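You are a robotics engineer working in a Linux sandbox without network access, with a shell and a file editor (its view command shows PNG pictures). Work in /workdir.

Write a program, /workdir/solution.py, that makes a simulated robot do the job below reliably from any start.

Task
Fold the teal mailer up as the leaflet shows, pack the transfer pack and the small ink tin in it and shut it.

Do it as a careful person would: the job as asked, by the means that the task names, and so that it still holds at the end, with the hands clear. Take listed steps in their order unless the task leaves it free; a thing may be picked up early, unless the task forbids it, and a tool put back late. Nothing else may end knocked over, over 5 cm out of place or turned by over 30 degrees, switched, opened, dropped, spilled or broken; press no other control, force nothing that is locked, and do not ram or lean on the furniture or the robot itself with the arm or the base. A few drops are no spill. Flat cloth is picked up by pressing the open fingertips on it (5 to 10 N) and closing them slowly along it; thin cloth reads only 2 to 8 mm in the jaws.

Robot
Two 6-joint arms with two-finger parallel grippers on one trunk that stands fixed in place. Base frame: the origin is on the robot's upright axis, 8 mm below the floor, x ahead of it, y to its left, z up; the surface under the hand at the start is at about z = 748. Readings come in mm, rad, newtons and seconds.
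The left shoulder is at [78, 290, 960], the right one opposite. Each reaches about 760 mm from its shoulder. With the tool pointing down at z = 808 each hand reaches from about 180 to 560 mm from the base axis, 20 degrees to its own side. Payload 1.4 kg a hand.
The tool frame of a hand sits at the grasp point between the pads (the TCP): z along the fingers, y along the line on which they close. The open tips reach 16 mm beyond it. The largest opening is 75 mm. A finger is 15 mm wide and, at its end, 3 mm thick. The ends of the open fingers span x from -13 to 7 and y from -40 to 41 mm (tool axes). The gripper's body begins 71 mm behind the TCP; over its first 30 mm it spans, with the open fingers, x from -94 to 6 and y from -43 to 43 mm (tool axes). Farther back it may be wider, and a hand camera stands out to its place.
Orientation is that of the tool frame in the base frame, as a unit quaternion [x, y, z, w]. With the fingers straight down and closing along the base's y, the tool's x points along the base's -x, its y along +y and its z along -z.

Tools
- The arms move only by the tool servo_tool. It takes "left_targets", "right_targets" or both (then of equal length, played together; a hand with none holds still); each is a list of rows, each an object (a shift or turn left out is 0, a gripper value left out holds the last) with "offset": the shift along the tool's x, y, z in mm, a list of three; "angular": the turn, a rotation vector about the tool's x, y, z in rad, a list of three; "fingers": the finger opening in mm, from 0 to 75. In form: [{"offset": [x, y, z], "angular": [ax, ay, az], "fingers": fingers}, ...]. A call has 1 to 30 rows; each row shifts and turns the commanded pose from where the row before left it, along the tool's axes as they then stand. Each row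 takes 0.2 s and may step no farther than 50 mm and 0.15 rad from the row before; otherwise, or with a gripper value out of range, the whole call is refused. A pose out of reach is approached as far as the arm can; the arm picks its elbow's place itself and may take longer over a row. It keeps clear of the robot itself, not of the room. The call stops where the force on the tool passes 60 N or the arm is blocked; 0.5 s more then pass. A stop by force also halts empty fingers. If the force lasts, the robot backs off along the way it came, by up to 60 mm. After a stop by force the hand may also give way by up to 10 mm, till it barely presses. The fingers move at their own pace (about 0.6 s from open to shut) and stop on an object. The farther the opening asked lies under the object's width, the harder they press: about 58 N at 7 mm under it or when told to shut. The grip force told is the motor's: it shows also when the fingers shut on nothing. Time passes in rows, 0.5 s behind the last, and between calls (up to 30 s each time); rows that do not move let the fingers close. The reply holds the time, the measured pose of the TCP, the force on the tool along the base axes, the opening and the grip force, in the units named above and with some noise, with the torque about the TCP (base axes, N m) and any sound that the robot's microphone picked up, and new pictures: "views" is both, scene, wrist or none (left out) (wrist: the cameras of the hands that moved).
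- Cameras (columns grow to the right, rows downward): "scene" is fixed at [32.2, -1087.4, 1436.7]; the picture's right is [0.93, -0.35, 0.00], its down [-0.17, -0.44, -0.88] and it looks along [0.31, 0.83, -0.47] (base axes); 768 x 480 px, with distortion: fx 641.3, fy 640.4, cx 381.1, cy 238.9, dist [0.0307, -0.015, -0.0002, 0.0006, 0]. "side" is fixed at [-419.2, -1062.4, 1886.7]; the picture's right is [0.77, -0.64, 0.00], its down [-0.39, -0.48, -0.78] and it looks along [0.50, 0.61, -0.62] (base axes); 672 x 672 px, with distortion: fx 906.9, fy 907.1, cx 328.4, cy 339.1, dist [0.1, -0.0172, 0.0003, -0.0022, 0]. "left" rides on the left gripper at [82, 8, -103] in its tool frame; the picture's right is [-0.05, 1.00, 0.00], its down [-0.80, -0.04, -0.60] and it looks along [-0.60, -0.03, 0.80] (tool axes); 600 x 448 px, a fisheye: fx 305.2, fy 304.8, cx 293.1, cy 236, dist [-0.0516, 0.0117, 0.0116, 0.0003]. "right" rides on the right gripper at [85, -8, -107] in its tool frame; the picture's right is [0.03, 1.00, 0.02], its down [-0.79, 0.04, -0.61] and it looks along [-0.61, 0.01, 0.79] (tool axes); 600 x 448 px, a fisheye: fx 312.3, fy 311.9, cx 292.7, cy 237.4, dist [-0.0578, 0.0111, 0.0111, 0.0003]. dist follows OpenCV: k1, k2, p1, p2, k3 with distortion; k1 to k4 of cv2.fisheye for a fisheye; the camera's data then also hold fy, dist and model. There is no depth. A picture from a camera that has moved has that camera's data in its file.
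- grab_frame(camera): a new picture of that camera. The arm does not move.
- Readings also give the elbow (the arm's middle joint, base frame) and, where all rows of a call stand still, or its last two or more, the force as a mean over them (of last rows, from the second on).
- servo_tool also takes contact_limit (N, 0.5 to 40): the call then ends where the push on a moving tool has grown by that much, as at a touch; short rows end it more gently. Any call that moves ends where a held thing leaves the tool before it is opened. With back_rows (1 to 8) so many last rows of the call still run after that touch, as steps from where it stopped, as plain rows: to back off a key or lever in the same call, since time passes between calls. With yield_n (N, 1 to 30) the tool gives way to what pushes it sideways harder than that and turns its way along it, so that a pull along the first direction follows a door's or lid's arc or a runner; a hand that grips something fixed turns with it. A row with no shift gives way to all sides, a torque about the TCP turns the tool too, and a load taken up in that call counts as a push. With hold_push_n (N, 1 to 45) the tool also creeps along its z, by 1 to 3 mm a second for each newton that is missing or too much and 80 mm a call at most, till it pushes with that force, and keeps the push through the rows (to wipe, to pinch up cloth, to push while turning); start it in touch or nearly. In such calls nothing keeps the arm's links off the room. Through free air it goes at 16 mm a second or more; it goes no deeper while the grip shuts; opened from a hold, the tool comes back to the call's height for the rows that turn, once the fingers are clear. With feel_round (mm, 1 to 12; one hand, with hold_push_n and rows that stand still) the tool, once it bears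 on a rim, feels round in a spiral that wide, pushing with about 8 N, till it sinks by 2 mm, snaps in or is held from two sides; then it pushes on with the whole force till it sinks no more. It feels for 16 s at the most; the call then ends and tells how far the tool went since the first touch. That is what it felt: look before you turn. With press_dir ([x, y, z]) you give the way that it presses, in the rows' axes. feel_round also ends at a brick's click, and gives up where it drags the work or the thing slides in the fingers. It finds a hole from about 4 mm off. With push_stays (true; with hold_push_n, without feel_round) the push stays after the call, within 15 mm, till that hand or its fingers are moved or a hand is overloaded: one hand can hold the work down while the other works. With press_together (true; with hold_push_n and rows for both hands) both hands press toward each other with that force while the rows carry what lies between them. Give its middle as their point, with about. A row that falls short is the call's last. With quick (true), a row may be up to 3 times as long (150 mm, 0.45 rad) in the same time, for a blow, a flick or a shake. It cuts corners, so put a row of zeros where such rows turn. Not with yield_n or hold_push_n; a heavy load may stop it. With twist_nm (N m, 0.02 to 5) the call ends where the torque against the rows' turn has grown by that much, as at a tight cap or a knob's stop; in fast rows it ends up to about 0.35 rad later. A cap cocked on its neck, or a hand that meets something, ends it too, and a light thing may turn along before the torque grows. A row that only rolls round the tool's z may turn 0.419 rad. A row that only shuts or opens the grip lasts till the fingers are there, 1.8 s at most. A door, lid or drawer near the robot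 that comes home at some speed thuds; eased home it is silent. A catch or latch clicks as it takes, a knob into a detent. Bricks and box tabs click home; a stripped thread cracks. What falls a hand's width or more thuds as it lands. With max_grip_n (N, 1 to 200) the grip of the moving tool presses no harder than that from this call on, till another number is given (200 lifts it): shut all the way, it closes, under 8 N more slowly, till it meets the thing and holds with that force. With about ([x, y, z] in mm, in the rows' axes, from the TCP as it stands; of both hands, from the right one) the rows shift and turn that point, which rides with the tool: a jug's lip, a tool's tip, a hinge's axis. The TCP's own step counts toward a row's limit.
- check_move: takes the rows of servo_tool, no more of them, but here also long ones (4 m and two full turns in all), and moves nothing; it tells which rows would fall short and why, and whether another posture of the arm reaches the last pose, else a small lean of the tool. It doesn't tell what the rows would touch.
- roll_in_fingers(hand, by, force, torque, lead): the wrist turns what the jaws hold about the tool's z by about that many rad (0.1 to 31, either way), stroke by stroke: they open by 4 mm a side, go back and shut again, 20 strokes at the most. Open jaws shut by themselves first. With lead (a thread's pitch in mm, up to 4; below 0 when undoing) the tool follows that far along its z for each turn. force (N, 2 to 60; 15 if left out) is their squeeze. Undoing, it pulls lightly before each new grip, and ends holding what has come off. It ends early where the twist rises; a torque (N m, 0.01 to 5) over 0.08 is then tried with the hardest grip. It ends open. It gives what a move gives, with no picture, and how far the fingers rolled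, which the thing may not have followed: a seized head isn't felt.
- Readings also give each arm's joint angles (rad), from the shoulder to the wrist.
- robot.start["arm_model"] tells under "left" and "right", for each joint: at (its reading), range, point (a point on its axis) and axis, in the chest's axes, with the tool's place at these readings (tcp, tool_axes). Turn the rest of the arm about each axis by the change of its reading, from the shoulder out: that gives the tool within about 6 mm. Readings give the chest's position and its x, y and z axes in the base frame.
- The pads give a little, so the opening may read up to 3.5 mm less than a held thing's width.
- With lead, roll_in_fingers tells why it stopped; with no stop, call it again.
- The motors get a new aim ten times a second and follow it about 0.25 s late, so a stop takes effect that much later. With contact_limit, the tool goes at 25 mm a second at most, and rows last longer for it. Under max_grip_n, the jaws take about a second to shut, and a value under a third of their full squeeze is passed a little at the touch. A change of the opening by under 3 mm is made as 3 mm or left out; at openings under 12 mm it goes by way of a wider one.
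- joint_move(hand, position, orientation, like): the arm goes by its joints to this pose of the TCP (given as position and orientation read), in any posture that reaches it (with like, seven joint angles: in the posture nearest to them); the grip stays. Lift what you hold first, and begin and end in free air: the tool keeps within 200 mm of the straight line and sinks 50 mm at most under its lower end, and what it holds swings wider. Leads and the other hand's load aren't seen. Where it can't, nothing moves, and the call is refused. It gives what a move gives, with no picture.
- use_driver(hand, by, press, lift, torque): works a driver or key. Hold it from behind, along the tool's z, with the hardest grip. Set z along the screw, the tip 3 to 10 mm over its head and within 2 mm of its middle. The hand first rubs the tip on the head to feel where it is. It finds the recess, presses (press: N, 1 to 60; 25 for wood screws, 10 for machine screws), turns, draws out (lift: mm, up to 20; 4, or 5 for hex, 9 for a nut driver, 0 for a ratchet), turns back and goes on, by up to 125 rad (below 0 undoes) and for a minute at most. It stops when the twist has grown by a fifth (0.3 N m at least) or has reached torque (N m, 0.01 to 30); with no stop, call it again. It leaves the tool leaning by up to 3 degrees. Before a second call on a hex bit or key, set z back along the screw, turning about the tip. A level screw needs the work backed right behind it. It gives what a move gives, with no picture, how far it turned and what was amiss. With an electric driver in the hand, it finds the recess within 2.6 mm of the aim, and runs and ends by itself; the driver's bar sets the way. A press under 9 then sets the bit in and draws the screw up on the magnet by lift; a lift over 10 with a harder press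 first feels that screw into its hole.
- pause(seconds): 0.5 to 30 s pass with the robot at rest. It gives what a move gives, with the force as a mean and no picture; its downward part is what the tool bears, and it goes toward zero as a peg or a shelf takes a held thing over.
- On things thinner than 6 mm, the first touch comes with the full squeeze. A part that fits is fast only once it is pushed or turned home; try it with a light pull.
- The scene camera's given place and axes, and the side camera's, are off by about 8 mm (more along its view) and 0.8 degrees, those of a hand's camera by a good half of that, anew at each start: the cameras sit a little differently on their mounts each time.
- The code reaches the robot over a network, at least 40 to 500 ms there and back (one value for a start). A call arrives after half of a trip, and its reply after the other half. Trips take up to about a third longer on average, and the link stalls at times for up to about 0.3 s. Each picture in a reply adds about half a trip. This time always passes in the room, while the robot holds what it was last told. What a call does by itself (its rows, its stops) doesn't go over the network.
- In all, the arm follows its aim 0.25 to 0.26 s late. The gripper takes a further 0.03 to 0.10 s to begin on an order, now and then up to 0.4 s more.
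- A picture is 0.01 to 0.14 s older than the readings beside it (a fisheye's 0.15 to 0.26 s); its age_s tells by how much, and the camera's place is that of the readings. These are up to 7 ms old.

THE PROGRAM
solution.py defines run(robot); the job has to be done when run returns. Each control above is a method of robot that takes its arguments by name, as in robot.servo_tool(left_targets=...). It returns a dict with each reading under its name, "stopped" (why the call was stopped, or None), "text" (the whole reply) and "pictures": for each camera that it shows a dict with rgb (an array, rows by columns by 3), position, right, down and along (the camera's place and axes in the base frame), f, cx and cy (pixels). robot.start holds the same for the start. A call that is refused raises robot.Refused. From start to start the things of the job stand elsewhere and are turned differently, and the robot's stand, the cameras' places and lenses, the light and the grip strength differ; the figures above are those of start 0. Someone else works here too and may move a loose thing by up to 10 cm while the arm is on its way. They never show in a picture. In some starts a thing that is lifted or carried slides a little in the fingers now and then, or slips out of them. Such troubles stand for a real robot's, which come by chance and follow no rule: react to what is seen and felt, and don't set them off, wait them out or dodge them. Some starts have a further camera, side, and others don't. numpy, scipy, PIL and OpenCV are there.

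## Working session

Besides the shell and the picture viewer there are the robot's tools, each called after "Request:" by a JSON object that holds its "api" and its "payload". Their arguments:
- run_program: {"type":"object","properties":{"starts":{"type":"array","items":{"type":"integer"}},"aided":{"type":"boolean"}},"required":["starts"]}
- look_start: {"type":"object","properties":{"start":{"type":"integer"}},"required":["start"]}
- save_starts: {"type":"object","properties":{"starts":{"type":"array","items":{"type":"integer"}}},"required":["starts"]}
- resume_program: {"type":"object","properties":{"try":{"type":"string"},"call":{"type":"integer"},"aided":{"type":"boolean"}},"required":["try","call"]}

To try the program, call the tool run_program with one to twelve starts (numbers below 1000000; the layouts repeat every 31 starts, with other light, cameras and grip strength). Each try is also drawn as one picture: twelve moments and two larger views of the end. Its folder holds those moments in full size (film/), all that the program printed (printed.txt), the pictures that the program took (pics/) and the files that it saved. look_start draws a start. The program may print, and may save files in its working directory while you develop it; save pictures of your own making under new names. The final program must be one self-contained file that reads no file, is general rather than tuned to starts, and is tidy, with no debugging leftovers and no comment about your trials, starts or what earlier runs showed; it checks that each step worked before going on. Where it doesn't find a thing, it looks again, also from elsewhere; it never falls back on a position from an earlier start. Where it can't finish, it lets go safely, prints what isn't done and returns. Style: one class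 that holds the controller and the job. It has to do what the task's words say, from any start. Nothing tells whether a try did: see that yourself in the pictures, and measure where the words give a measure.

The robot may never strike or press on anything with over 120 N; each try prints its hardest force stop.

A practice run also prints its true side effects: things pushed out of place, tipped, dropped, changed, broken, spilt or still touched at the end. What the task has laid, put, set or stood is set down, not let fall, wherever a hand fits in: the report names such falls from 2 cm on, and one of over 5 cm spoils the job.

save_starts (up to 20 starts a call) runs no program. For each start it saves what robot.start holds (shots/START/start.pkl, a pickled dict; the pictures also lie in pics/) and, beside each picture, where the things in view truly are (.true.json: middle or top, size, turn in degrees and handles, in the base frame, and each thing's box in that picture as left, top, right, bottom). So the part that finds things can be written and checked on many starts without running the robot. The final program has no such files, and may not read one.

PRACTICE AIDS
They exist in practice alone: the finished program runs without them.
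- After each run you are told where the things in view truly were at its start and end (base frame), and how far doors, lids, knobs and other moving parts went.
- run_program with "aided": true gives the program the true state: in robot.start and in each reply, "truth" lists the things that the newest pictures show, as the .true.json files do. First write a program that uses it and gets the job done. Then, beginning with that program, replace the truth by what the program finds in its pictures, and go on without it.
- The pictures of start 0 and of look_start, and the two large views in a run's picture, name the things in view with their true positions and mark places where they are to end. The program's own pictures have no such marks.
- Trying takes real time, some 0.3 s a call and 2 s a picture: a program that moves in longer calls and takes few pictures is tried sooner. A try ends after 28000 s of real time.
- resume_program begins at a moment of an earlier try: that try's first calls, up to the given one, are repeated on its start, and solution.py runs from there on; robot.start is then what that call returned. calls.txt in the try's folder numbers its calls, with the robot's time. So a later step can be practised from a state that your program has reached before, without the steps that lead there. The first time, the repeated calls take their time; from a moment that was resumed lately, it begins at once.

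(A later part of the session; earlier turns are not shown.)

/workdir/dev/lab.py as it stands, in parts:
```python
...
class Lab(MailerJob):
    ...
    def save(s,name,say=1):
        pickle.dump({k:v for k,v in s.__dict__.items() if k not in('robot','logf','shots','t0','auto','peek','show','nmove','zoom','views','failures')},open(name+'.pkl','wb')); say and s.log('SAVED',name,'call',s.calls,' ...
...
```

Request:
{"api": "run_program", "payload": {"starts": [301,304,307,311,314]}}

```text
start 301: the program ran to its end; ended at 1071 s after 587 calls; force stops 0; side effects: none; picture: runs/153_start301/film.png
truly, at the start (base frame, mm): teal mailer middle [412.0, -23.0, 740.0], turned -178.0 degrees; transfer pack middle [419.0, 359.0, 748.0], turned -161.0 degrees; teal mailer inside top [412.0, -27.0, 742.0], turned -178.0 degrees; small ink tin middle [377.0, -481.0, 747.0], turned 55.0 degrees; teal mailer tuck flap middle [420.0, -296.0, 740.0], turned to -0.0 degrees (shut 90.0, open 0.0); teal mailer right lid wing middle [302.0, -212.0, 740.0], turned to 0.0 degrees (shut 90.0, open 0.0); teal mailer lid middle [418.0, -208.0, 740.0], turned to -0.0 degrees (shut 90.0, open 0.0)
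truly, at the end (base frame, mm): teal mailer middle [420.0, -10.0, 740.0], turned -93.0 degrees; transfer pack middle [419.0, 16.0, 751.0], turned 87.0 degrees; teal mailer inside top [424.0, -10.0, 742.0], turned -93.0 degrees; small ink tin middle [415.0, -63.0, 750.0], turned 172.0 degrees; teal mailer right wall top middle [415.0, -110.0, 803.0], turned to 88.8 degrees (shut 90.0, open 0.0); teal mailer left wall top middle [425.0, 91.0, 803.0], turned to 89.0 degrees (shut 90.0, open 0.0); teal mailer right front ear middle [381.0, -108.0, 771.0], turned to 89.5 degrees (shut 90.0, open 0.0); teal mailer right outer wall middle [415.0, -113.0, 772.0], turned to 89.6 degrees (shut 90.0, open 0.0); teal mailer right lid wing middle [416.0, -102.0, 777.0], turned to 89.4 degrees (shut 90.0, open 0.0); teal mailer left front ear middle [391.0, 92.0, 771.0], turned to 89.5 degrees (shut 90.0, open 0.0); teal mailer right inner wall middle [415.0, -106.0, 772.0], turned to 90.5 degrees (shut 90.0, open 0.0); teal mailer left outer wall middle [425.0, 94.0, 772.0], turned to 89.6 degrees (shut 90.0, open 0.0); teal mailer left lid wing middle [425.0, 80.0, 777.0], turned to 95.3 degrees (shut 90.0, open 0.0); teal mailer left inner wall middle [425.0, 87.0, 772.0], turned to 90.3 degrees (shut 90.0, open 0.0); teal mailer right back ear middle [449.0, -111.0, 770.0], turned to 89.6 degrees (shut 90.0, open 0.0); teal mailer left back ear middle [458.0, 89.0, 770.0], turned to 89.6 degrees (shut 90.0, open 0.0)
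truly, parts that move: teal mailer tuck flap turns from 90 (shut) to 0 (open) degrees: -0 at the start, -1.4 to 117.9 on the way, 88.3 at the end; teal mailer right lid wing turns from 90 (shut) to 0 (open) degrees: 0 at the start, 0 to 172 on the way, 89.4 at the end; teal mailer lid turns from 90 (shut) to 0 (open) degrees: -0 at the start, -39.6 to 91.3 on the way, 91.3 at the end; teal mailer right front ear turns from 90 (shut) to 0 (open) degrees: -0 at the start, -78.9 to 161.6 on the way, 89.5 at the end; teal mailer right wall top turns from 90 (shut) to 0 (open) degrees: 0 at the start, 0 to 99 on the way, 88.8 at the end; teal mailer right outer wall turns from 90 (shut) to 0 (open) degrees: 0 at the start, 0 to 90.4 on the way, 89.6 at the end; teal mailer right inner wall turns from 90 (shut) to 0 (open) degrees: 0 at the start, 0 to 115 on the way, 90.5 at the end; teal mailer front wall turns from 90 (shut) to 0 (open) degrees: 0 at the start, 0 to 161.5 on the way, 89.3 at the end
Trying again: the fingers didn't catch the card.
Trying again: the fingers didn't catch the card.
Trying again: the fingers didn't catch the card.
The mailer is folded, packed and shut.

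start 304: the program ran to its end; ended at 964 s after 573 calls; force stops 0; side effects: none; picture: runs/153_start304/film.png
truly, at the start (base frame, mm): teal mailer middle [427.0, -24.0, 745.0], turned -39.0 degrees; transfer pack middle [360.0, 315.0, 752.0], turned 15.0 degrees; teal mailer inside top [429.0, -21.0, 746.0], turned -39.0 degrees; small ink tin middle [235.0, -468.0, 752.0], turned -111.0 degrees; teal mailer left inner wall middle [268.0, 104.0, 745.0], turned to 0.0 degrees (shut 90.0, open 0.0); teal mailer left wall top middle [294.0, 82.0, 745.0], turned to 0.0 degrees (shut 90.0, open 0.0); teal mailer left outer wall middle [322.0, 60.0, 745.0], turned to 0.0 degrees (shut 90.0, open 0.0); teal mailer left front ear middle [270.0, -16.0, 745.0], turned to -0.0 degrees (shut 90.0, open 0.0); teal mailer left back ear middle [385.0, 127.0, 745.0], turned to 0.0 degrees (shut 90.0, open 0.0); teal mailer front wall middle [368.0, -97.0, 745.0], turned to 0.0 degrees (shut 90.0, open 0.0); teal mailer left lid wing middle [453.0, 192.0, 745.0], turned to 0.0 degrees (shut 90.0, open 0.0); teal mailer back wall middle [485.0, 48.0, 745.0], turned to -0.0 degrees (shut 90.0, open 0.0); teal mailer lid middle [542.0, 119.0, 745.0], turned to -0.0 degrees (shut 90.0, open 0.0); teal mailer right front ear middle [468.0, -176.0, 745.0], turned to -0.0 degrees (shut 90.0, open 0.0); teal mailer right outer wall middle [532.0, -109.0, 745.0], turned to 0.0 degrees (shut 90.0, open 0.0); teal mailer right back ear middle [583.0, -33.0, 745.0], turned to 0.0 degrees (shut 90.0, open 0.0)
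truly, at the end (base frame, mm): teal mailer middle [417.0, -9.0, 745.0], turned -89.0 degrees; transfer pack middle [415.0, 17.0, 755.0], turned -90.0 degrees; teal mailer inside top [421.0, -9.0, 746.0], turned -89.0 degrees; small ink tin middle [418.0, -63.0, 755.0], turned 28.0 degrees; teal mailer right wall top middle [418.0, -109.0, 808.0], turned to 89.4 degrees (shut 90.0, open 0.0); teal mailer left wall top middle [416.0, 91.0, 808.0], turned to 89.5 degrees (shut 90.0, open 0.0); teal mailer right front ear middle [384.0, -110.0, 776.0], turned to 89.5 degrees (shut 90.0, open 0.0); teal mailer right outer wall middle [418.0, -113.0, 777.0], turned to 89.6 degrees (shut 90.0, open 0.0); teal mailer right lid wing middle [418.0, -101.0, 782.0], turned to 89.4 degrees (shut 90.0, open 0.0); teal mailer right inner wall middle [418.0, -106.0, 777.0], turned to 90.0 degrees (shut 90.0, open 0.0); teal mailer left front ear middle [381.0, 91.0, 776.0], turned to 89.5 degrees (shut 90.0, open 0.0); teal mailer left outer wall middle [416.0, 94.0, 777.0], turned to 89.6 degrees (shut 90.0, open 0.0); teal mailer left lid wing middle [416.0, 81.0, 782.0], turned to 94.7 degrees (shut 90.0, open 0.0); teal mailer left inner wall middle [416.0, 87.0, 777.0], turned to 89.8 degrees (shut 90.0, open 0.0); teal mailer right back ear middle [451.0, -109.0, 775.0], turned to 89.6 degrees (shut 90.0, open 0.0); teal mailer left back ear middle [449.0, 91.0, 775.0], turned to 89.6 degrees (shut 90.0, open 0.0)
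truly, parts that move: teal mailer left inner wall turns from 90 (shut) to 0 (open) degrees: 0 at the start, 0 to 114.3 on the way, 89.8 at the end; teal mailer left wall top turns from 90 (shut) to 0 (open) degrees: 0 at the start, 0 to 94.7 on the way, 89.5 at the end; teal mailer left outer wall turns from 90 (shut) to 0 (open) degrees: 0 at the start, 0 to 90.4 on the way, 89.6 at the end; teal mailer left front ear turns from 90 (shut) to 0 (open) degrees: -0 at the start, -78.9 to 161.1 on the way, 89.5 at the end; teal mailer left back ear turns from 90 (shut) to 0 (open) degrees: 0 at the start, 0 to 172 on the way, 89.6 at the end; teal mailer front wall turns from 90 (shut) to 0 (open) degrees: 0 at the start, 0 to 161.8 on the way, 89.3 at the end; teal mailer left lid wing turns from 90 (shut) to 0 (open) degrees: 0 at the start, 0 to 172 on the way, 94.7 at the end; teal mailer back wall turns from 90 (shut) to 0 (open) degrees: -0 at the start, -0 to 91 on the way, 91 at the end
The mailer is folded, packed and shut.

start 307: the program ran to its end; ended at 884 s after 535 calls; force stops 0; side effects: none; picture: runs/153_start307/film.png
truly, at the start (base frame, mm): teal mailer middle [435.0, -56.0, 747.0], turned -133.0 degrees; transfer pack middle [388.0, 345.0, 755.0], turned -55.0 degrees; teal mailer inside top [438.0, -59.0, 749.0], turned -133.0 degrees; small ink tin middle [381.0, -309.0, 755.0], turned 57.0 degrees; teal mailer right front ear middle [281.0, -87.0, 747.0], turned to -0.0 degrees (shut 90.0, open 0.0); teal mailer front wall middle [367.0, 7.0, 747.0], turned to 0.0 degrees (shut 90.0, open 0.0); teal mailer right wall top middle [319.0, -181.0, 747.0], turned to 0.0 degrees (shut 90.0, open 0.0); teal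 mailer right outer wall middle [343.0, -155.0, 747.0], turned to 0.0 degrees (shut 90.0, open 0.0); teal mailer right inner wall middle [296.0, -206.0, 747.0], turned to 0.0 degrees (shut 90.0, open 0.0); teal mailer left front ear middle [455.0, 100.0, 747.0], turned to -0.0 degrees (shut 90.0, open 0.0); teal mailer right back ear middle [415.0, -212.0, 747.0], turned to 0.0 degrees (shut 90.0, open 0.0); teal mailer back wall middle [503.0, -120.0, 747.0], turned to -0.0 degrees (shut 90.0, open 0.0); teal mailer left outer wall middle [527.0, 43.0, 747.0], turned to 0.0 degrees (shut 90.0, open 0.0); teal mailer left wall top middle [551.0, 68.0, 747.0], turned to 0.0 degrees (shut 90.0, open 0.0); teal mailer right lid wing middle [492.0, -267.0, 747.0], turned to 0.0 degrees (shut 90.0, open 0.0); teal mailer left inner wall middle [574.0, 93.0, 747.0], turned to 0.0 degrees (shut 90.0, open 0.0)
truly, at the end (base frame, mm): teal mailer middle [421.0, -6.0, 747.0], turned -95.0 degrees; transfer pack middle [422.0, 24.0, 758.0], turned -95.0 degrees; teal mailer inside top [425.0, -7.0, 749.0], turned -95.0 degrees; small ink tin middle [417.0, -61.0, 758.0], turned 144.0 degrees; teal mailer right wall top middle [412.0, -106.0, 810.0], turned to 89.1 degrees (shut 90.0, open 0.0); teal mailer left wall top middle [431.0, 93.0, 811.0], turned to 88.8 degrees (shut 90.0, open 0.0); teal mailer right front ear middle [377.0, -103.0, 778.0], turned to 89.5 degrees (shut 90.0, open 0.0); teal mailer left front ear middle [396.0, 97.0, 778.0], turned to 89.5 degrees (shut 90.0, open 0.0); teal mailer right outer wall middle [411.0, -109.0, 779.0], turned to 89.6 degrees (shut 90.0, open 0.0); teal mailer right lid wing middle [412.0, -98.0, 785.0], turned to 89.1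 degrees (shut 90.0, open 0.0); teal mailer right inner wall middle [412.0, -102.0, 780.0], turned to 90.2 degrees (shut 90.0, open 0.0); teal mailer left outer wall middle [431.0, 97.0, 779.0], turned to 89.6 degrees (shut 90.0, open 0.0); teal mailer left lid wing middle [430.0, 84.0, 785.0], turned to 93.3 degrees (shut 90.0, open 0.0); teal mailer left inner wall middle [430.0, 90.0, 780.0], turned to 90.5 degrees (shut 90.0, open 0.0); teal mailer right back ear middle [445.0, -109.0, 777.0], turned to 89.6 degrees (shut 90.0, open 0.0); teal mailer left back ear middle [464.0, 90.0, 777.0], turned to 89.6 degrees (shut 90.0, open 0.0)
truly, parts that move: teal mailer right front ear turns from 90 (shut) to 0 (open) degrees: -0 at the start, -78.9 to 161.1 on the way, 89.5 at the end; teal mailer front wall turns from 90 (shut) to 0 (open) degrees: 0 at the start, 0 to 161.5 on the way, 89.3 at the end; teal mailer right wall top turns from 90 (shut) to 0 (open) degrees: 0 at the start, 0 to 98.7 on the way, 89.1 at the end; teal mailer right outer wall turns from 90 (shut) to 0 (open) degrees: 0 at the start, 0 to 90.4 on the way, 89.6 at the end; teal mailer right inner wall turns from 90 (shut) to 0 (open) degrees: 0 at the start, 0 to 113 on the way, 90.2 at the end; teal mailer left front ear turns from 90 (shut) to 0 (open) degrees: -0 at the start, -78.9 to 160.9 on the way, 89.5 at the end; teal mailer right back ear turns from 90 (shut) to 0 (open) degrees: 0 at the start, 0 to 172 on the way, 89.6 at the end; teal mailer back wall turns from 90 (shut) to 0 (open) degrees: -0 at the start, -0 to 91.3 on the way, 91 at the end
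The mailer is folded, packed and shut.

start 311: the program ran to its end; ended at 896 s after 536 calls; force stops 0; side effects: none; picture: runs/153_start311/film.png
truly, at the start (base frame, mm): teal mailer middle [438.0, 12.0, 742.0], turned -17.0 degrees; transfer pack middle [320.0, 368.0, 749.0], turned -56.0 degrees; teal mailer inside top [440.0, 15.0, 744.0], turned -17.0 degrees; small ink tin middle [298.0, -359.0, 750.0], turned -142.0 degrees; teal mailer left back ear middle [344.0, 137.0, 742.0], turned to 0.0 degrees (shut 90.0, open 0.0); teal mailer left wall top middle [276.0, 62.0, 742.0], turned to 0.0 degrees (shut 90.0, open 0.0); teal mailer left outer wall middle [310.0, 52.0, 742.0], turned to 0.0 degrees (shut 90.0, open 0.0); teal mailer left inner wall middle [244.0, 73.0, 742.0], turned to 0.0 degrees (shut 90.0, open 0.0); teal mailer left front ear middle [289.0, -38.0, 742.0], turned to -0.0 degrees (shut 90.0, open 0.0); teal mailer front wall middle [411.0, -77.0, 742.0], turned to 0.0 degrees (shut 90.0, open 0.0); teal mailer left lid wing middle [384.0, 223.0, 742.0], turned to 0.0 degrees (shut 90.0, open 0.0); teal mailer back wall middle [466.0, 100.0, 742.0], turned to -0.0 degrees (shut 90.0, open 0.0); teal mailer lid middle [494.0, 188.0, 742.0], turned to -0.0 degrees (shut 90.0, open 0.0); teal mailer right front ear middle [532.0, -114.0, 742.0], turned to -0.0 degrees (shut 90.0, open 0.0); teal mailer tuck flap middle [520.0, 271.0, 742.0], turned to -0.0 degrees (shut 90.0, open 0.0); teal mailer right outer wall middle [567.0, -29.0, 742.0], turned to 0.0 degrees (shut 90.0, open 0.0)
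truly, at the end (base frame, mm): teal mailer middle [433.0, -4.0, 742.0], turned -94.0 degrees; transfer pack middle [431.0, 24.0, 752.0], turned -93.0 degrees; teal mailer inside top [437.0, -4.0, 744.0], turned -94.0 degrees; small ink tin middle [428.0, -56.0, 753.0], turned -41.0 degrees; teal mailer right wall top middle [426.0, -104.0, 805.0], turned to 90.5 degrees (shut 90.0, open 0.0); teal mailer left wall top middle [440.0, 96.0, 806.0], turned to 89.0 degrees (shut 90.0, open 0.0); teal mailer right front ear middle [391.0, -101.0, 773.0], turned to 89.5 degrees (shut 90.0, open 0.0); teal mailer right outer wall middle [426.0, -107.0, 774.0], turned to 89.6 degrees (shut 90.0, open 0.0); teal mailer right lid wing middle [427.0, -95.0, 780.0], turned to 91.3 degrees (shut 90.0, open 0.0); teal mailer left front ear middle [406.0, 98.0, 773.0], turned to 89.5 degrees (shut 90.0, open 0.0); teal mailer right inner wall middle [426.0, -100.0, 774.0], turned to 88.9 degrees (shut 90.0, open 0.0); teal mailer left outer wall middle [441.0, 99.0, 774.0], turned to 89.6 degrees (shut 90.0, open 0.0); teal mailer right back ear middle [459.0, -106.0, 772.0], turned to 89.6 degrees (shut 90.0, open 0.0); teal mailer left lid wing middle [440.0, 86.0, 780.0], turned to 94.2 degrees (shut 90.0, open 0.0); teal mailer left inner wall middle [440.0, 92.0, 775.0], turned to 90.4 degrees (shut 90.0, open 0.0); teal mailer left back ear middle [474.0, 93.0, 772.0], turned to 89.6 degrees (shut 90.0, open 0.0)
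truly, parts that move: teal mailer left back ear turns from 90 (shut) to 0 (open) degrees: 0 at the start, 0 to 172 on the way, 89.6 at the end; teal mailer left wall top turns from 90 (shut) to 0 (open) degrees: 0 at the start, 0 to 89 on the way, 89 at the end; teal mailer left outer wall turns from 90 (shut) to 0 (open) degrees: 0 at the start, 0 to 90.4 on the way, 89.6 at the end; teal mailer left inner wall turns from 90 (shut) to 0 (open) degrees: 0 at the start, 0 to 115.1 on the way, 90.4 at the end; teal mailer left front ear turns from 90 (shut) to 0 (open) degrees: -0 at the start, -78.9 to 161.6 on the way, 89.5 at the end; teal mailer front wall turns from 90 (shut) to 0 (open) degrees: 0 at the start, 0 to 161.5 on the way, 89.3 at the end; teal mailer left lid wing turns from 90 (shut) to 0 (open) degrees: 0 at the start, 0 to 172 on the way, 94.2 at the end; teal mailer back wall turns from 90 (shut) to 0 (open) degrees: -0 at the start, -0 to 91.2 on the way, 90.9 at the end
The mailer is folded, packed and shut.

start 314: the program ran to its end; ended at 1014 s after 584 calls; force stops 0; side effects: none; picture: runs/153_start314/film.png
truly, at the start (base frame, mm): teal mailer middle [416.0, 43.0, 743.0], turned -126.0 degrees; transfer pack middle [372.0, 454.0, 751.0], turned 76.0 degrees; teal mailer inside top [419.0, 40.0, 744.0], turned -126.0 degrees; small ink tin middle [420.0, -245.0, 751.0], turned 98.0 degrees; teal mailer right wall top middle [317.0, -95.0, 743.0], turned to 0.0 degrees (shut 90.0, open 0.0); teal mailer right outer wall middle [337.0, -67.0, 743.0], turned to 0.0 degrees (shut 90.0, open 0.0); teal mailer right inner wall middle [297.0, -123.0, 743.0], turned to 0.0 degrees (shut 90.0, open 0.0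); teal mailer right back ear middle [416.0, -114.0, 743.0], turned to 0.0 degrees (shut 90.0, open 0.0); teal mailer right front ear middle [267.0, -7.0, 743.0], turned to -0.0 degrees (shut 90.0, open 0.0); teal mailer right lid wing middle [499.0, -159.0, 743.0], turned to 0.0 degrees (shut 90.0, open 0.0); teal mailer back wall middle [491.0, -12.0, 743.0], turned to -0.0 degrees (shut 90.0, open 0.0); teal mailer front wall middle [340.0, 97.0, 743.0], turned to 0.0 degrees (shut 90.0, open 0.0); teal mailer lid middle [566.0, -65.0, 743.0], turned to -0.0 degrees (shut 90.0, open 0.0); teal mailer left outer wall middle [494.0, 152.0, 743.0], turned to 0.0 degrees (shut 90.0, open 0.0); teal mailer left back ear middle [564.0, 93.0, 743.0], turned to 0.0 degrees (shut 90.0, open 0.0); teal mailer left front ear middle [415.0, 200.0, 743.0], turned to -0.0 degrees (shut 90.0, open 0.0)
truly, at the end (base frame, mm): teal mailer middle [422.0, -8.0, 743.0], turned -95.0 degrees; teal mailer inside top [426.0, -8.0, 744.0], turned -95.0 degrees; small ink tin middle [418.0, -64.0, 754.0], turned 172.0 degrees; teal mailer right wall top middle [413.0, -108.0, 806.0], turned to 88.6 degrees (shut 90.0, open 0.0); teal mailer left wall top middle [431.0, 92.0, 806.0], turned to 89.3 degrees (shut 90.0, open 0.0); teal mailer right lid wing middle [412.0, -100.0, 788.0], turned to 89.1 degrees (shut 90.0, open 0.0); teal mailer right front ear middle [379.0, -104.0, 773.0], turned to 89.5 degrees (shut 90.0, open 0.0); teal mailer right outer wall middle [413.0, -111.0, 774.0], turned to 89.6 degrees (shut 90.0, open 0.0); teal mailer right inner wall middle [414.0, -104.0, 775.0], turned to 90.8 degrees (shut 90.0, open 0.0); teal mailer left front ear middle [397.0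, 95.0, 773.0], turned to 89.5 degrees (shut 90.0, open 0.0); teal mailer left lid wing middle [428.0, 82.0, 788.0], turned to 95.2 degrees (shut 90.0, open 0.0); teal mailer right back ear middle [447.0, -111.0, 772.0], turned to 89.6 degrees (shut 90.0, open 0.0); teal mailer left outer wall middle [432.0, 95.0, 774.0], turned to 89.6 degrees (shut 90.0, open 0.0); teal mailer left inner wall middle [431.0, 88.0, 775.0], turned to 90.0 degrees (shut 90.0, open 0.0); teal mailer left back ear middle [465.0, 89.0, 772.0], turned to 89.6 degrees (shut 90.0, open 0.0); teal mailer lid middle [423.0, -8.0, 811.0], turned to 83.7 degrees (shut 90.0, open 0.0)
truly, parts that move: teal mailer right wall top turns from 90 (shut) to 0 (open) degrees: 0 at the start, 0 to 99.1 on the way, 88.6 at the end; teal mailer right outer wall turns from 90 (shut) to 0 (open) degrees: 0 at the start, 0 to 90.4 on the way, 89.6 at the end; teal mailer right inner wall turns from 90 (shut) to 0 (open) degrees: 0 at the start, 0 to 117.3 on the way, 90.8 at the end; teal mailer right back ear turns from 90 (shut) to 0 (open) degrees: 0 at the start, 0 to 172 on the way, 89.6 at the end; teal mailer right front ear turns from 90 (shut) to 0 (open) degrees: -0 at the start, -78.9 to 160.2 on the way, 89.5 at the end; teal mailer right lid wing turns from 90 (shut) to 0 (open) degrees: 0 at the start, 0 to 172 on the way, 89.1 at the end; teal mailer back wall turns from 90 (shut) to 0 (open) degrees: -0 at the start, -0 to 91.3 on the way, 90.9 at the end; teal mailer front wall turns from 90 (shut) to 0 (open) degrees: 0 at the start, 0 to 161.7 on the way, 89.4 at the end
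Trying again: a move was cut short (right hand out of reach, approached as far as the arm can: row 1 (row 1: the arm would meet the robot's body; short by 21.0 mm and 0.07 rad)).
The mailer is folded, packed and shut.
```

View /workdir/runs/153_start314/film.png

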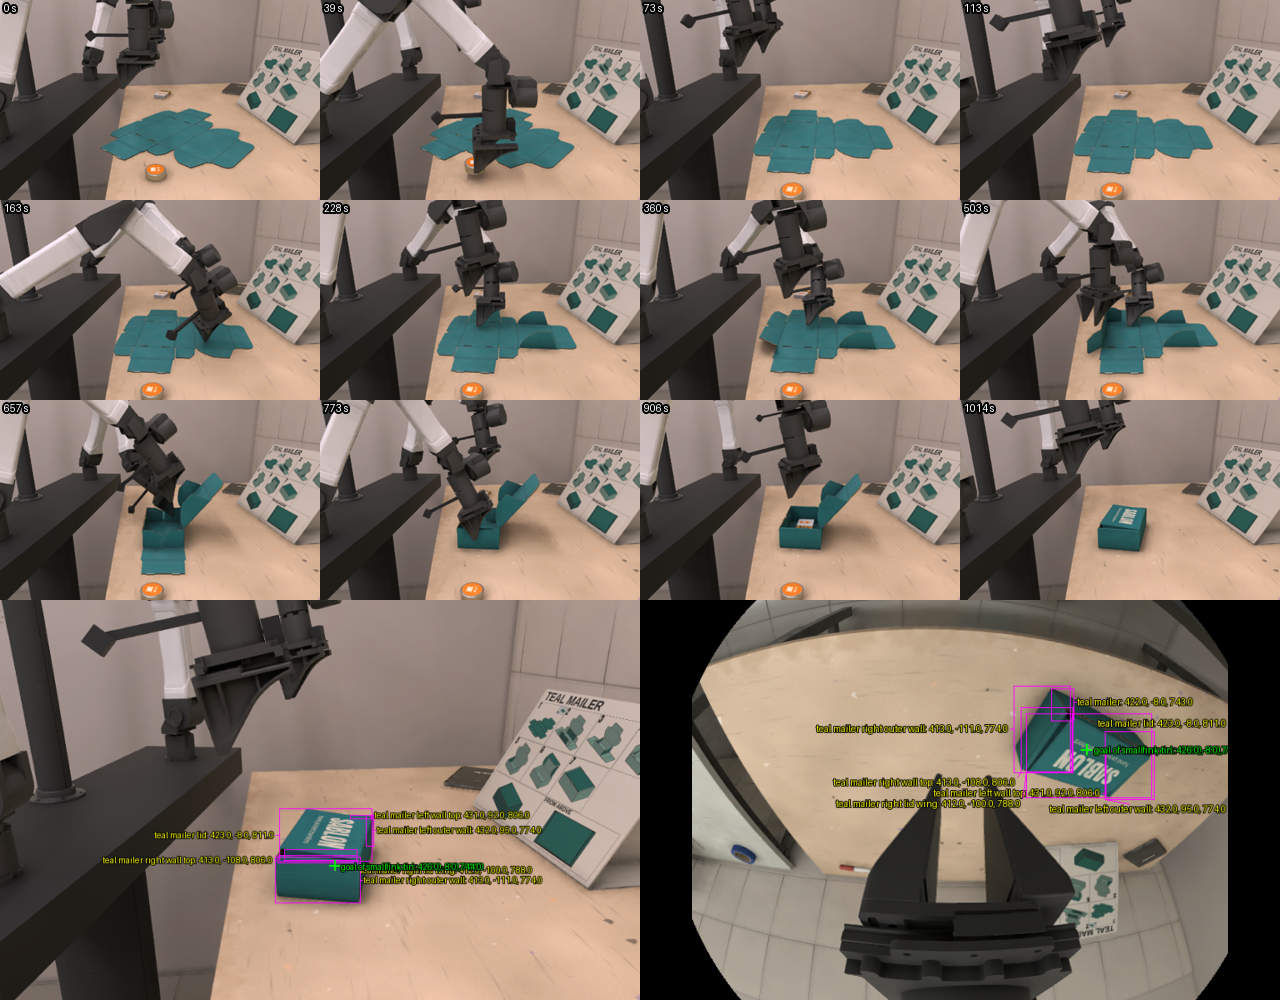

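```bash
cd /workdir; cat src/p7_job.py; tail -30 runs/153_start314/calls.txt | cut -c1-260; ls runs/153_start314 runs/153_start314/film; ls runs/153_start314/pics | tail -12
```

```text
    def shut(self, hand):
        if self.angles["lid"] < 68:
            if self.angles["tuck"] < 45:
                self.crease_tuck(hand)
            else:
                self.steady(OTHER[hand])
            self.look(hand)
        self.go(hand, self.stance(hand, (130, -20, 235), aim(0, 32, 0), 60), slack=60)
        if self.angles["lid"] < 68:
            self.tuck_in(hand)
        self.let_go([OTHER[hand]])
        self.press_lid(hand)

    # ---------------------------------------------------------- the whole job

    def handle(self):
        """A hand and its stance for pinching something that stands upright on the mailer, if anything does."""
        for hand in HANDS:
            if f"{hand} outer" in self.locked:
                return hand, self.on_wall(hand, 44)
        if self.angles["front"] > UPRIGHT:
            hand = HANDS[int(self.floor[1, 3] < 0)]
            tool = rot([(90 - self.angles["front"]) * DEG, 0, 0]) @ aim(0, 15, 0)
            return hand, self.stance(hand, placed("front", (40, -98, 0), self.angles), tool, 44)
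        for hand in HANDS:
            angle = self.angles[f"{hand} wing"]
            if angle > UPRIGHT:
                tool = rot([0, (90 - angle) * DEG, 0]) @ aim(-90, 35, -90)
                return hand, self.stance(hand, placed("right wing", (120, 185, 0), {"right wing": angle}), tool, 44)

    def bring_back(self, place):
        """Drags the mailer to a place."""
        way = shift(z=(self.floor - place)[2, 3]) @ place @ inv(self.floor)
        if self.angles["lid"] > 0 and self.packed:
            for hand in HANDS:
                self.steady(hand, 5)
            self.move({hand: [goal._replace(push=self.floor[:3, :3] @ (-6 * SIDE[hand], 0, -2))] for hand, goal in self.goal.items()})
            self.move({hand: [Stance(way @ tips, opening, push + 2.6 * unit((way @ tips - tips)[:3, 3]))] * 3
                       for hand, (tips, opening, push) in self.goal.items()}, 14, slack=30)
        else:
            hand, stance = self.handle()
            self.park(OTHER[hand])
            self.pinch(hand, stance, grip=25)
            there = Stance(way @ stance.pose, 0, stance.push)
            self.go(hand, raised(self.goal[hand], 4), raised(there, 4), there, step=14, slack=30)
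        self.floor = way @ self.floor

    def keep_in_reach(self):
        """Returns a mailer that has strayed to its work place, aiming off by what the last go has missed."""
        place, leeway = self.target, self.leeway
        if not self.handle():
            if self.astray() > 35:
                self.find_blank()
                self.attempt((), self.place_blank)
            return
        for _ in range(3):
            if self.astray() < leeway or self.angles["lid"] > 68 or not self.handle():
                return
            self.attempt((), self.bring_back, place)
            place, leeway = shift(*np.clip((self.target - self.floor)[:3, 3], -20, 20)) @ place, LEEWAY

    def filled(self):
        """How much of the box's floor, in square mm, the last pictures show covered by something that isn't teal."""
        points = apply(self.floor, np.mgrid[-84:85:4, -48:49:4, 14:15].reshape(3, -1).T)
        poses, votes = panel_poses(self.floor, self.angles), 0
        for view in self.views:
            shown = card_depth(poses, view["pose"][:3, 3], points) > 1
            votes = votes + shown * sample(view["evidence"], project(view, points))
        return 16 * np.sum(votes < -0.5)

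    def pack(self, name, x, aside):
        before = self.filled()
        for _ in range(TRIES):
            self.attempt((), self.put_in, name, x, aside)
            if self.filled() > before + 700:
                return self.packed.add(name)

    def open_steps(self):
        """What is still to do, in order: for each step its name, the parts that it moves, its method and arguments."""
        angles = self.angles
        unrolled = [hand for hand in ("right", "left") if f"{hand} outer" not in self.locked]
        clear = distance_from(draw_blank([self.floor, self.target])) - 50
        for name in self.in_way(clear + 25) if unrolled else ():
            yield f"move the {name} out of the way", (), self.set_aside, name, clear
        for hand in HANDS:
            if angles["back"] < 15 and angles[f"{hand} wing"] < UPRIGHT:
                yield f"crease the lid's {hand} wing", [f"{hand} wing"], self.crease, hand, "wing"
        if angles["front"] < UPRIGHT and max(angles[f"{hand} front ear"] for hand in HANDS) < 60:
            parts = ["front", "right front ear", "left front ear"]
            yield "raise the front wall", parts, self.lift_front if angles["front"] < 15 else self.raise_front, "right"
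        for hand in unrolled[::-1]:
            if angles[f"{hand} front ear"] < (UPRIGHT if angles["back"] < 15 else 55) and angles[f"{hand} outer"] < 15:
                yield f"turn the {hand} front ear in", [f"{hand} front ear"], self.turn_ear, hand
        for hand in HANDS:
            if angles["back"] < 15 and angles[f"{hand} back ear"] < UPRIGHT:
                yield f"turn the {hand} back ear in", [f"{hand} back ear"], self.crease, hand, "back ear"
        for hand in unrolled:
            yield f"roll the {hand} wall over the ears", ["back", "front", f"{hand} wall"], self.fold_side, hand
        for name, x, aside in ((PACK, -28, 0), (TIN, 49, 8)):
            if name not in self.packed:
                yield f"put the {name} in", (), self.pack, name, x, aside
        if angles["lid"] < 80 or self.lid_gap > 1:
            yield "shut the lid", ["lid"], self.shut, "left"

    def find_mailer(self, parts):
        """Looks for the mailer from high up, whatever has become of it, and then from near by."""
        for turn, named in ((40, parts), (10, parts), (45, FOLD_CHOICES), (-25, FOLD_CHOICES)):
            with suppress(*self.failures):
                self.look_out(turn, turn)
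                self.measure(HANDS, named)
                return self.look(at=named)
        raise RuntimeError("the mailer was lost from sight")

    def attempt(self, parts, step, *arguments):
        """Takes a step, and then looks at what has come of it."""
        self.leeway = LEEWAY
        try:
            step(*arguments)
            self.look(at=parts)
        except self.failures as trouble:
            if "reach" in str(trouble):
                self.leeway = LEEWAY / 3
            self.recover(trouble)
            self.find_mailer(parts)
        self.spot(self.views)

    def work(self):
        taken = []
        while step := next(self.open_steps(), None):
            self.retries = taken.count(step[0])
            if self.retries > TRIES:
                raise RuntimeError(f"it didn't work to {step[0]}")
            taken.append(step[0])
            self.attempt(*step[1:])
            self.keep_in_reach()

    def run(self):
        try:
            self.survey()
            self.place_blank()
            self.attempt((), self.calibrate)
            self.work()
            print("The mailer is folded, packed and shut.")
        except self.failures as trouble:
            left = ["the whole job"] if self.target is None else [step[0] for step in self.open_steps()]
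            print(f"Giving up: {trouble}. Not done: {'; '.join(left)}.")
        self.release()


def run(robot):
    MailerJob(robot).run()
555 943.6 s servo_tool
556 947.0 s servo_tool
557 950.3 s servo_tool
558 951.6 s servo_tool
559 954.6 s servo_tool
560 955.5 s servo_tool
561 957.3 s servo_tool
562 961.4 s servo_tool
563 964.2 s servo_tool
564 969.9 s servo_tool
565 972.2 s servo_tool
566 977.0 s servo_tool
567 978.1 s pause
568 978.2 s grab_frame
569 981.8 s servo_tool
570 983.3 s servo_tool
571 988.0 s servo_tool
572 990.6 s servo_tool
573 992.9 s servo_tool
574 996.8 s servo_tool
575 1000.0 s servo_tool
576 1004.0 s servo_tool
577 1005.1 s pause
578 1005.3 s grab_frame
579 1005.5 s grab_frame
580 1007.4 s servo_tool
581 1009.4 s servo_tool
582 1010.6 s joint_move
583 1013.0 s servo_tool
584 1014.1 s joint_move
runs/153_start314:
calls.txt
film
film.png
pics
printed.txt
solution.py

runs/153_start314/film:
00_0s.png
01_39s.png
02_73s.png
03_113s.png
04_163s.png
05_228s.png
06_360s.png
07_503s.png
08_657s.png
09_773s.png
10_906s.png
11_1014s.png
604_right.json
604_right.png
607_left.json
607_left.png
608_right.json
608_right.png
624_left.json
624_left.png
635_left.json
635_left.png
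636_right.json
636_right.png
```

```bash
cd /workdir; grep -n "def put_in" -A48 solution.py; grep -n "def tuck_in" -A75 solution.py; ls runs/153_start314/pics/*.png | tail -14; python3 - <<'E'
import glob
from PIL import Image, ImageDraw
fs=sorted(glob.glob('runs/153_start314/pics/*.png'))[-12:]
im=Image.new('RGB',(4*480,3*400))
for i,f in enumerate(fs):
    p=Image.open(f).crop((60,0,540,400)); ImageDraw.Draw(p).text((5,5),f[-14:],fill='yellow'); im.paste(p,(i%4*480,i//4*400))
im.save('v/a.png')
E
```

```text
1349:    def put_in(self, name, x, aside):
1350-        """Sets a thing down in the open box at a place along its width, coming down a little aside of that."""
1351-        def at(x, y, z):
1352-            frame = self.floor @ flat_pose(x, y, z + HALF_CARD, 90 - 90 * SIDE[hand])
1353-            return Stance(frame @ held, 0, np.zeros(3))
1354-
1355-        hand = self.nearer_hand(name)
1356-        stance = self.grasp(hand, name, upright=True)
1357-        if not stance or self.cramped(hand, stance) > 5 or self.homeward(hand, self.things[name].centre)[1] > 490:
1358-            self.set_aside(name, distance_from(draw_blank([self.floor])))
1359-        self.park(OTHER[self.nearer_hand(name)])
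1360-        hand, held, _ = self.pick(name, upright=True)
1361-        self.go(hand, at(215 * SIDE[hand], -25, 28), at(185 * SIDE[hand], -25, 78), at(x + aside, -15, 78), step=25, slack=60, sliding=0)
1362-        self.check_held(hand)
1363-        self.set_down(hand, at(x + aside, 1, 70), at(x + aside, 1, 8), at(x, 1, 4), at(x, 1, 0))
1364-
1365-    # ---------------------------------------------------------- placing the mailer
1366-
1367-    def work_place(self):
1368-        """The place nearest to the handiest one where the blank has room and its floor lies on the table."""
1369-        def cost(place):
1370-            crowded = max(0, 10 - look_up(self.room, apply(place, RIM)).min())
1371-            over = max(0, 4 - look_up(self.ground, apply(place, np.c_[PANELS["floor"][3], np.zeros(4)])).min())
1372-            return np.linalg.norm(place[:2, 3] - (WORK_X, 0)) + 3 * abs(yaw_of(place) + 90) + 3 * crowded + 1.2 * over
1373-
1374-        return min((flat_pose(WORK_X + x, y, self.floor[2, 3], yaw) for x in range(-4, 13, 4) for y in range(-30, 31, 15)
1375-                    for yaw in (-96, -93, -90, -87, -84)), key=cost)
1376-
1377-    def astray(self):
1378-        """How far the mailer is from its work place. Ahead and back count most, as the arms' reach is tight there."""
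1379-        x, y = (self.floor - self.target)[:2, 3]
1380-        return max(abs(x), 1.3 * (WORK_X - self.floor[0, 3]), 0.7 * abs(y), 2.7 * abs(wrap(yaw_of(self.floor) - yaw_of(self.target))))
1381-
1382-    def slide(self, cage, places):
1383-        """Slides the blank through some places with the fingertips in two of its seats, learning from their lag how hard to push."""
1384-        def at(hand, place, out=0, push=(0, 0, 0)):
1385-            point = apply(place, SEATS[seats[hand], :3] + out * WAYS_OUT[seats[hand]]) + height[hand] * UP
1386-            home, reach = self.homeward(hand, point)
1387-            return Stance(pose(aim(home, sliding_lean(reach), home), point), 0, np.array(push))
1388-
1389-        def way(hand):
1390-            return np.array([apply(place, SEATS[seats[hand], :3]) for place in places])
1391-
1392-        def onward(hand):
1393-            return unit(np.gradient(way(hand), axis=0))
1394-
1395-        def along(hand):
1396-            pushes = drag[hand] * onward(hand) + 1.8 * unit(way(OTHER[hand]) - way(hand)) - 3 * UP
1397-            return [at(hand, place, 0, push) for place, push in zip(places, pushes)]
1847:    def tuck_in(self, hand):
1848-        """Folds the tuck flap right under between the open fingers, and swings it down behind the front wall."""
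1849-        def at(*more):
1850-            return self.astride(hand, *more)
1851-
1852-        lid, tuck = self.angles["lid"], self.angles["tuck"]
1853-        self.go(hand, drawn_back(at(lid, tuck, 72), 45), slack=60)
1854-        lids = np.minimum(lid + np.array([12, 22, 26, 28]), max(lid, 50))
1855-        self.go(hand, drawn_back(at(lid, tuck, 72), 12), at(lid, tuck, 72), at(lids[0], tuck + 6, 72, 0.8), at(lids[1], tuck + 20, 72, 2),
1856-                at(lids[2], 105, 64, 3.2), at(lids[3], 123, 44, 3.8, 25), at(lids[3], 123, 44, 3.8, 45), step=10)
1857-        self.braced(hand, [at(angle, 123, 44, 4.2, 60) for angle in np.linspace(lids[3], 70, 8)] + [at(70, 121, 44, 4.2, 75)] * 2, 10)
1858-
1859-    def press_lid(self, hand):
1860-        """Presses the lid down with the far fingertip, while the near one lets the tuck flap go, and feels how far it went."""
1861-        def at(lid, lean, opening, down=0):
1862-            tool = rot([lean * DEG, 0, 0]) @ aim(0, 30, 0)
1863-            return self.stance(hand, placed("lid", (20, 205, -2), {"back": 90, "lid": lid}) - 3 * tool[:, 2], tool, opening, -1, -down * UP)
1864-
1865-        self.go(hand, at(70, 30, 44, 5), at(72, 15, 50, 5), at(76, 8, 64, 5), at(82, 5, 64, 4),
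1866-                *[at(90, 5, 64, down) for down in (4, 8, 12, 12)], step=10)
1867-        self.lid_gap = (self.tip(hand) - self.goal[hand].pose)[2, 3]
1868-        self.angles.update(lid=90, tuck=90)
1869-        self.go(hand, at(90, 5, 64), raised(at(90, 5, 64), 50), raised(at(90, 5, 75), 170), step=25)
1870-
1871-    def shut(self, hand):
1872-        if self.angles["lid"] < 68:
1873-            if self.angles["tuck"] < 45:
1874-                self.crease_tuck(hand)
1875-            else:
1876-                self.steady(OTHER[hand])
1877-            self.look(hand)
1878-        self.go(hand, self.stance(hand, (130, -20, 235), aim(0, 32, 0), 60), slack=60)
1879-        if self.angles["lid"] < 68:
1880-            self.tuck_in(hand)
1881-        self.let_go([OTHER[hand]])
1882-        self.press_lid(hand)
1883-
1884-    # ---------------------------------------------------------- the whole job
1885-
1886-    def handle(self):
1887-        """A hand and its stance for pinching something that stands upright on the mailer, if anything does."""
1888-        for hand in HANDS:
1889-            if f"{hand} outer" in self.locked:
1890-                return hand, self.on_wall(hand, 44)
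1891-        if self.angles["front"] > UPRIGHT:
1892-            hand = HANDS[int(self.floor[1, 3] < 0)]
1893-            tool = rot([(90 - self.angles["front"]) * DEG, 0, 0]) @ aim(0, 15, 0)
1894-            return hand, self.stance(hand, placed("front", (40, -98, 0), self.angles), tool, 44)
1895-        for hand in HANDS:
1896-            angle = self.angles[f"{hand} wing"]
1897-            if angle > UPRIGHT:
1898-                tool = rot([0, (90 - angle) * DEG, 0]) @ aim(-90, 35, -90)
1899-                return hand, self.stance(hand, placed("right wing", (120, 185, 0), {"right wing": angle}), tool, 44)
1900-
1901-    def bring_back(self, place):
1902-        """Drags the mailer to a place."""
1903-        way = shift(z=(self.floor - place)[2, 3]) @ place @ inv(self.floor)
1904-        if self.angles["lid"] > 0 and self.packed:
1905-            for hand in HANDS:
1906-                self.steady(hand, 5)
1907-            self.move({hand: [goal._replace(push=self.floor[:3, :3] @ (-6 * SIDE[hand], 0, -2))] for hand, goal in self.goal.items()})
1908-            self.move({hand: [Stance(way @ tips, opening, push + 2.6 * unit((way @ tips - tips)[:3, 3]))] * 3
1909-                       for hand, (tips, opening, push) in self.goal.items()}, 14, slack=30)
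1910-        else:
1911-            hand, stance = self.handle()
1912-            self.park(OTHER[hand])
1913-            self.pinch(hand, stance, grip=25)
1914-            there = Stance(way @ stance.pose, 0, stance.push)
1915-            self.go(hand, raised(self.goal[hand], 4), raised(there, 4), there, step=14, slack=30)
1916-        self.floor = way @ self.floor
1917-
1918-    def keep_in_reach(self):
1919-        """Returns a mailer that has strayed to its work place, aiming off by what the last go has missed."""
1920-        place, leeway = self.target, self.leeway
1921-        if not self.handle():
1922-            if self.astray() > 35:
runs/153_start314/pics/567_left.png
runs/153_start314/pics/579_left.png
runs/153_start314/pics/580_right.png
runs/153_start314/pics/583_left.png
runs/153_start314/pics/584_right.png
runs/153_start314/pics/589_right.png
runs/153_start314/pics/592_right.png
runs/153_start314/pics/603_left.png
runs/153_start314/pics/604_right.png
runs/153_start314/pics/607_left.png
runs/153_start314/pics/608_right.png
runs/153_start314/pics/624_left.png
runs/153_start314/pics/635_left.png
runs/153_start314/pics/636_right.png
```

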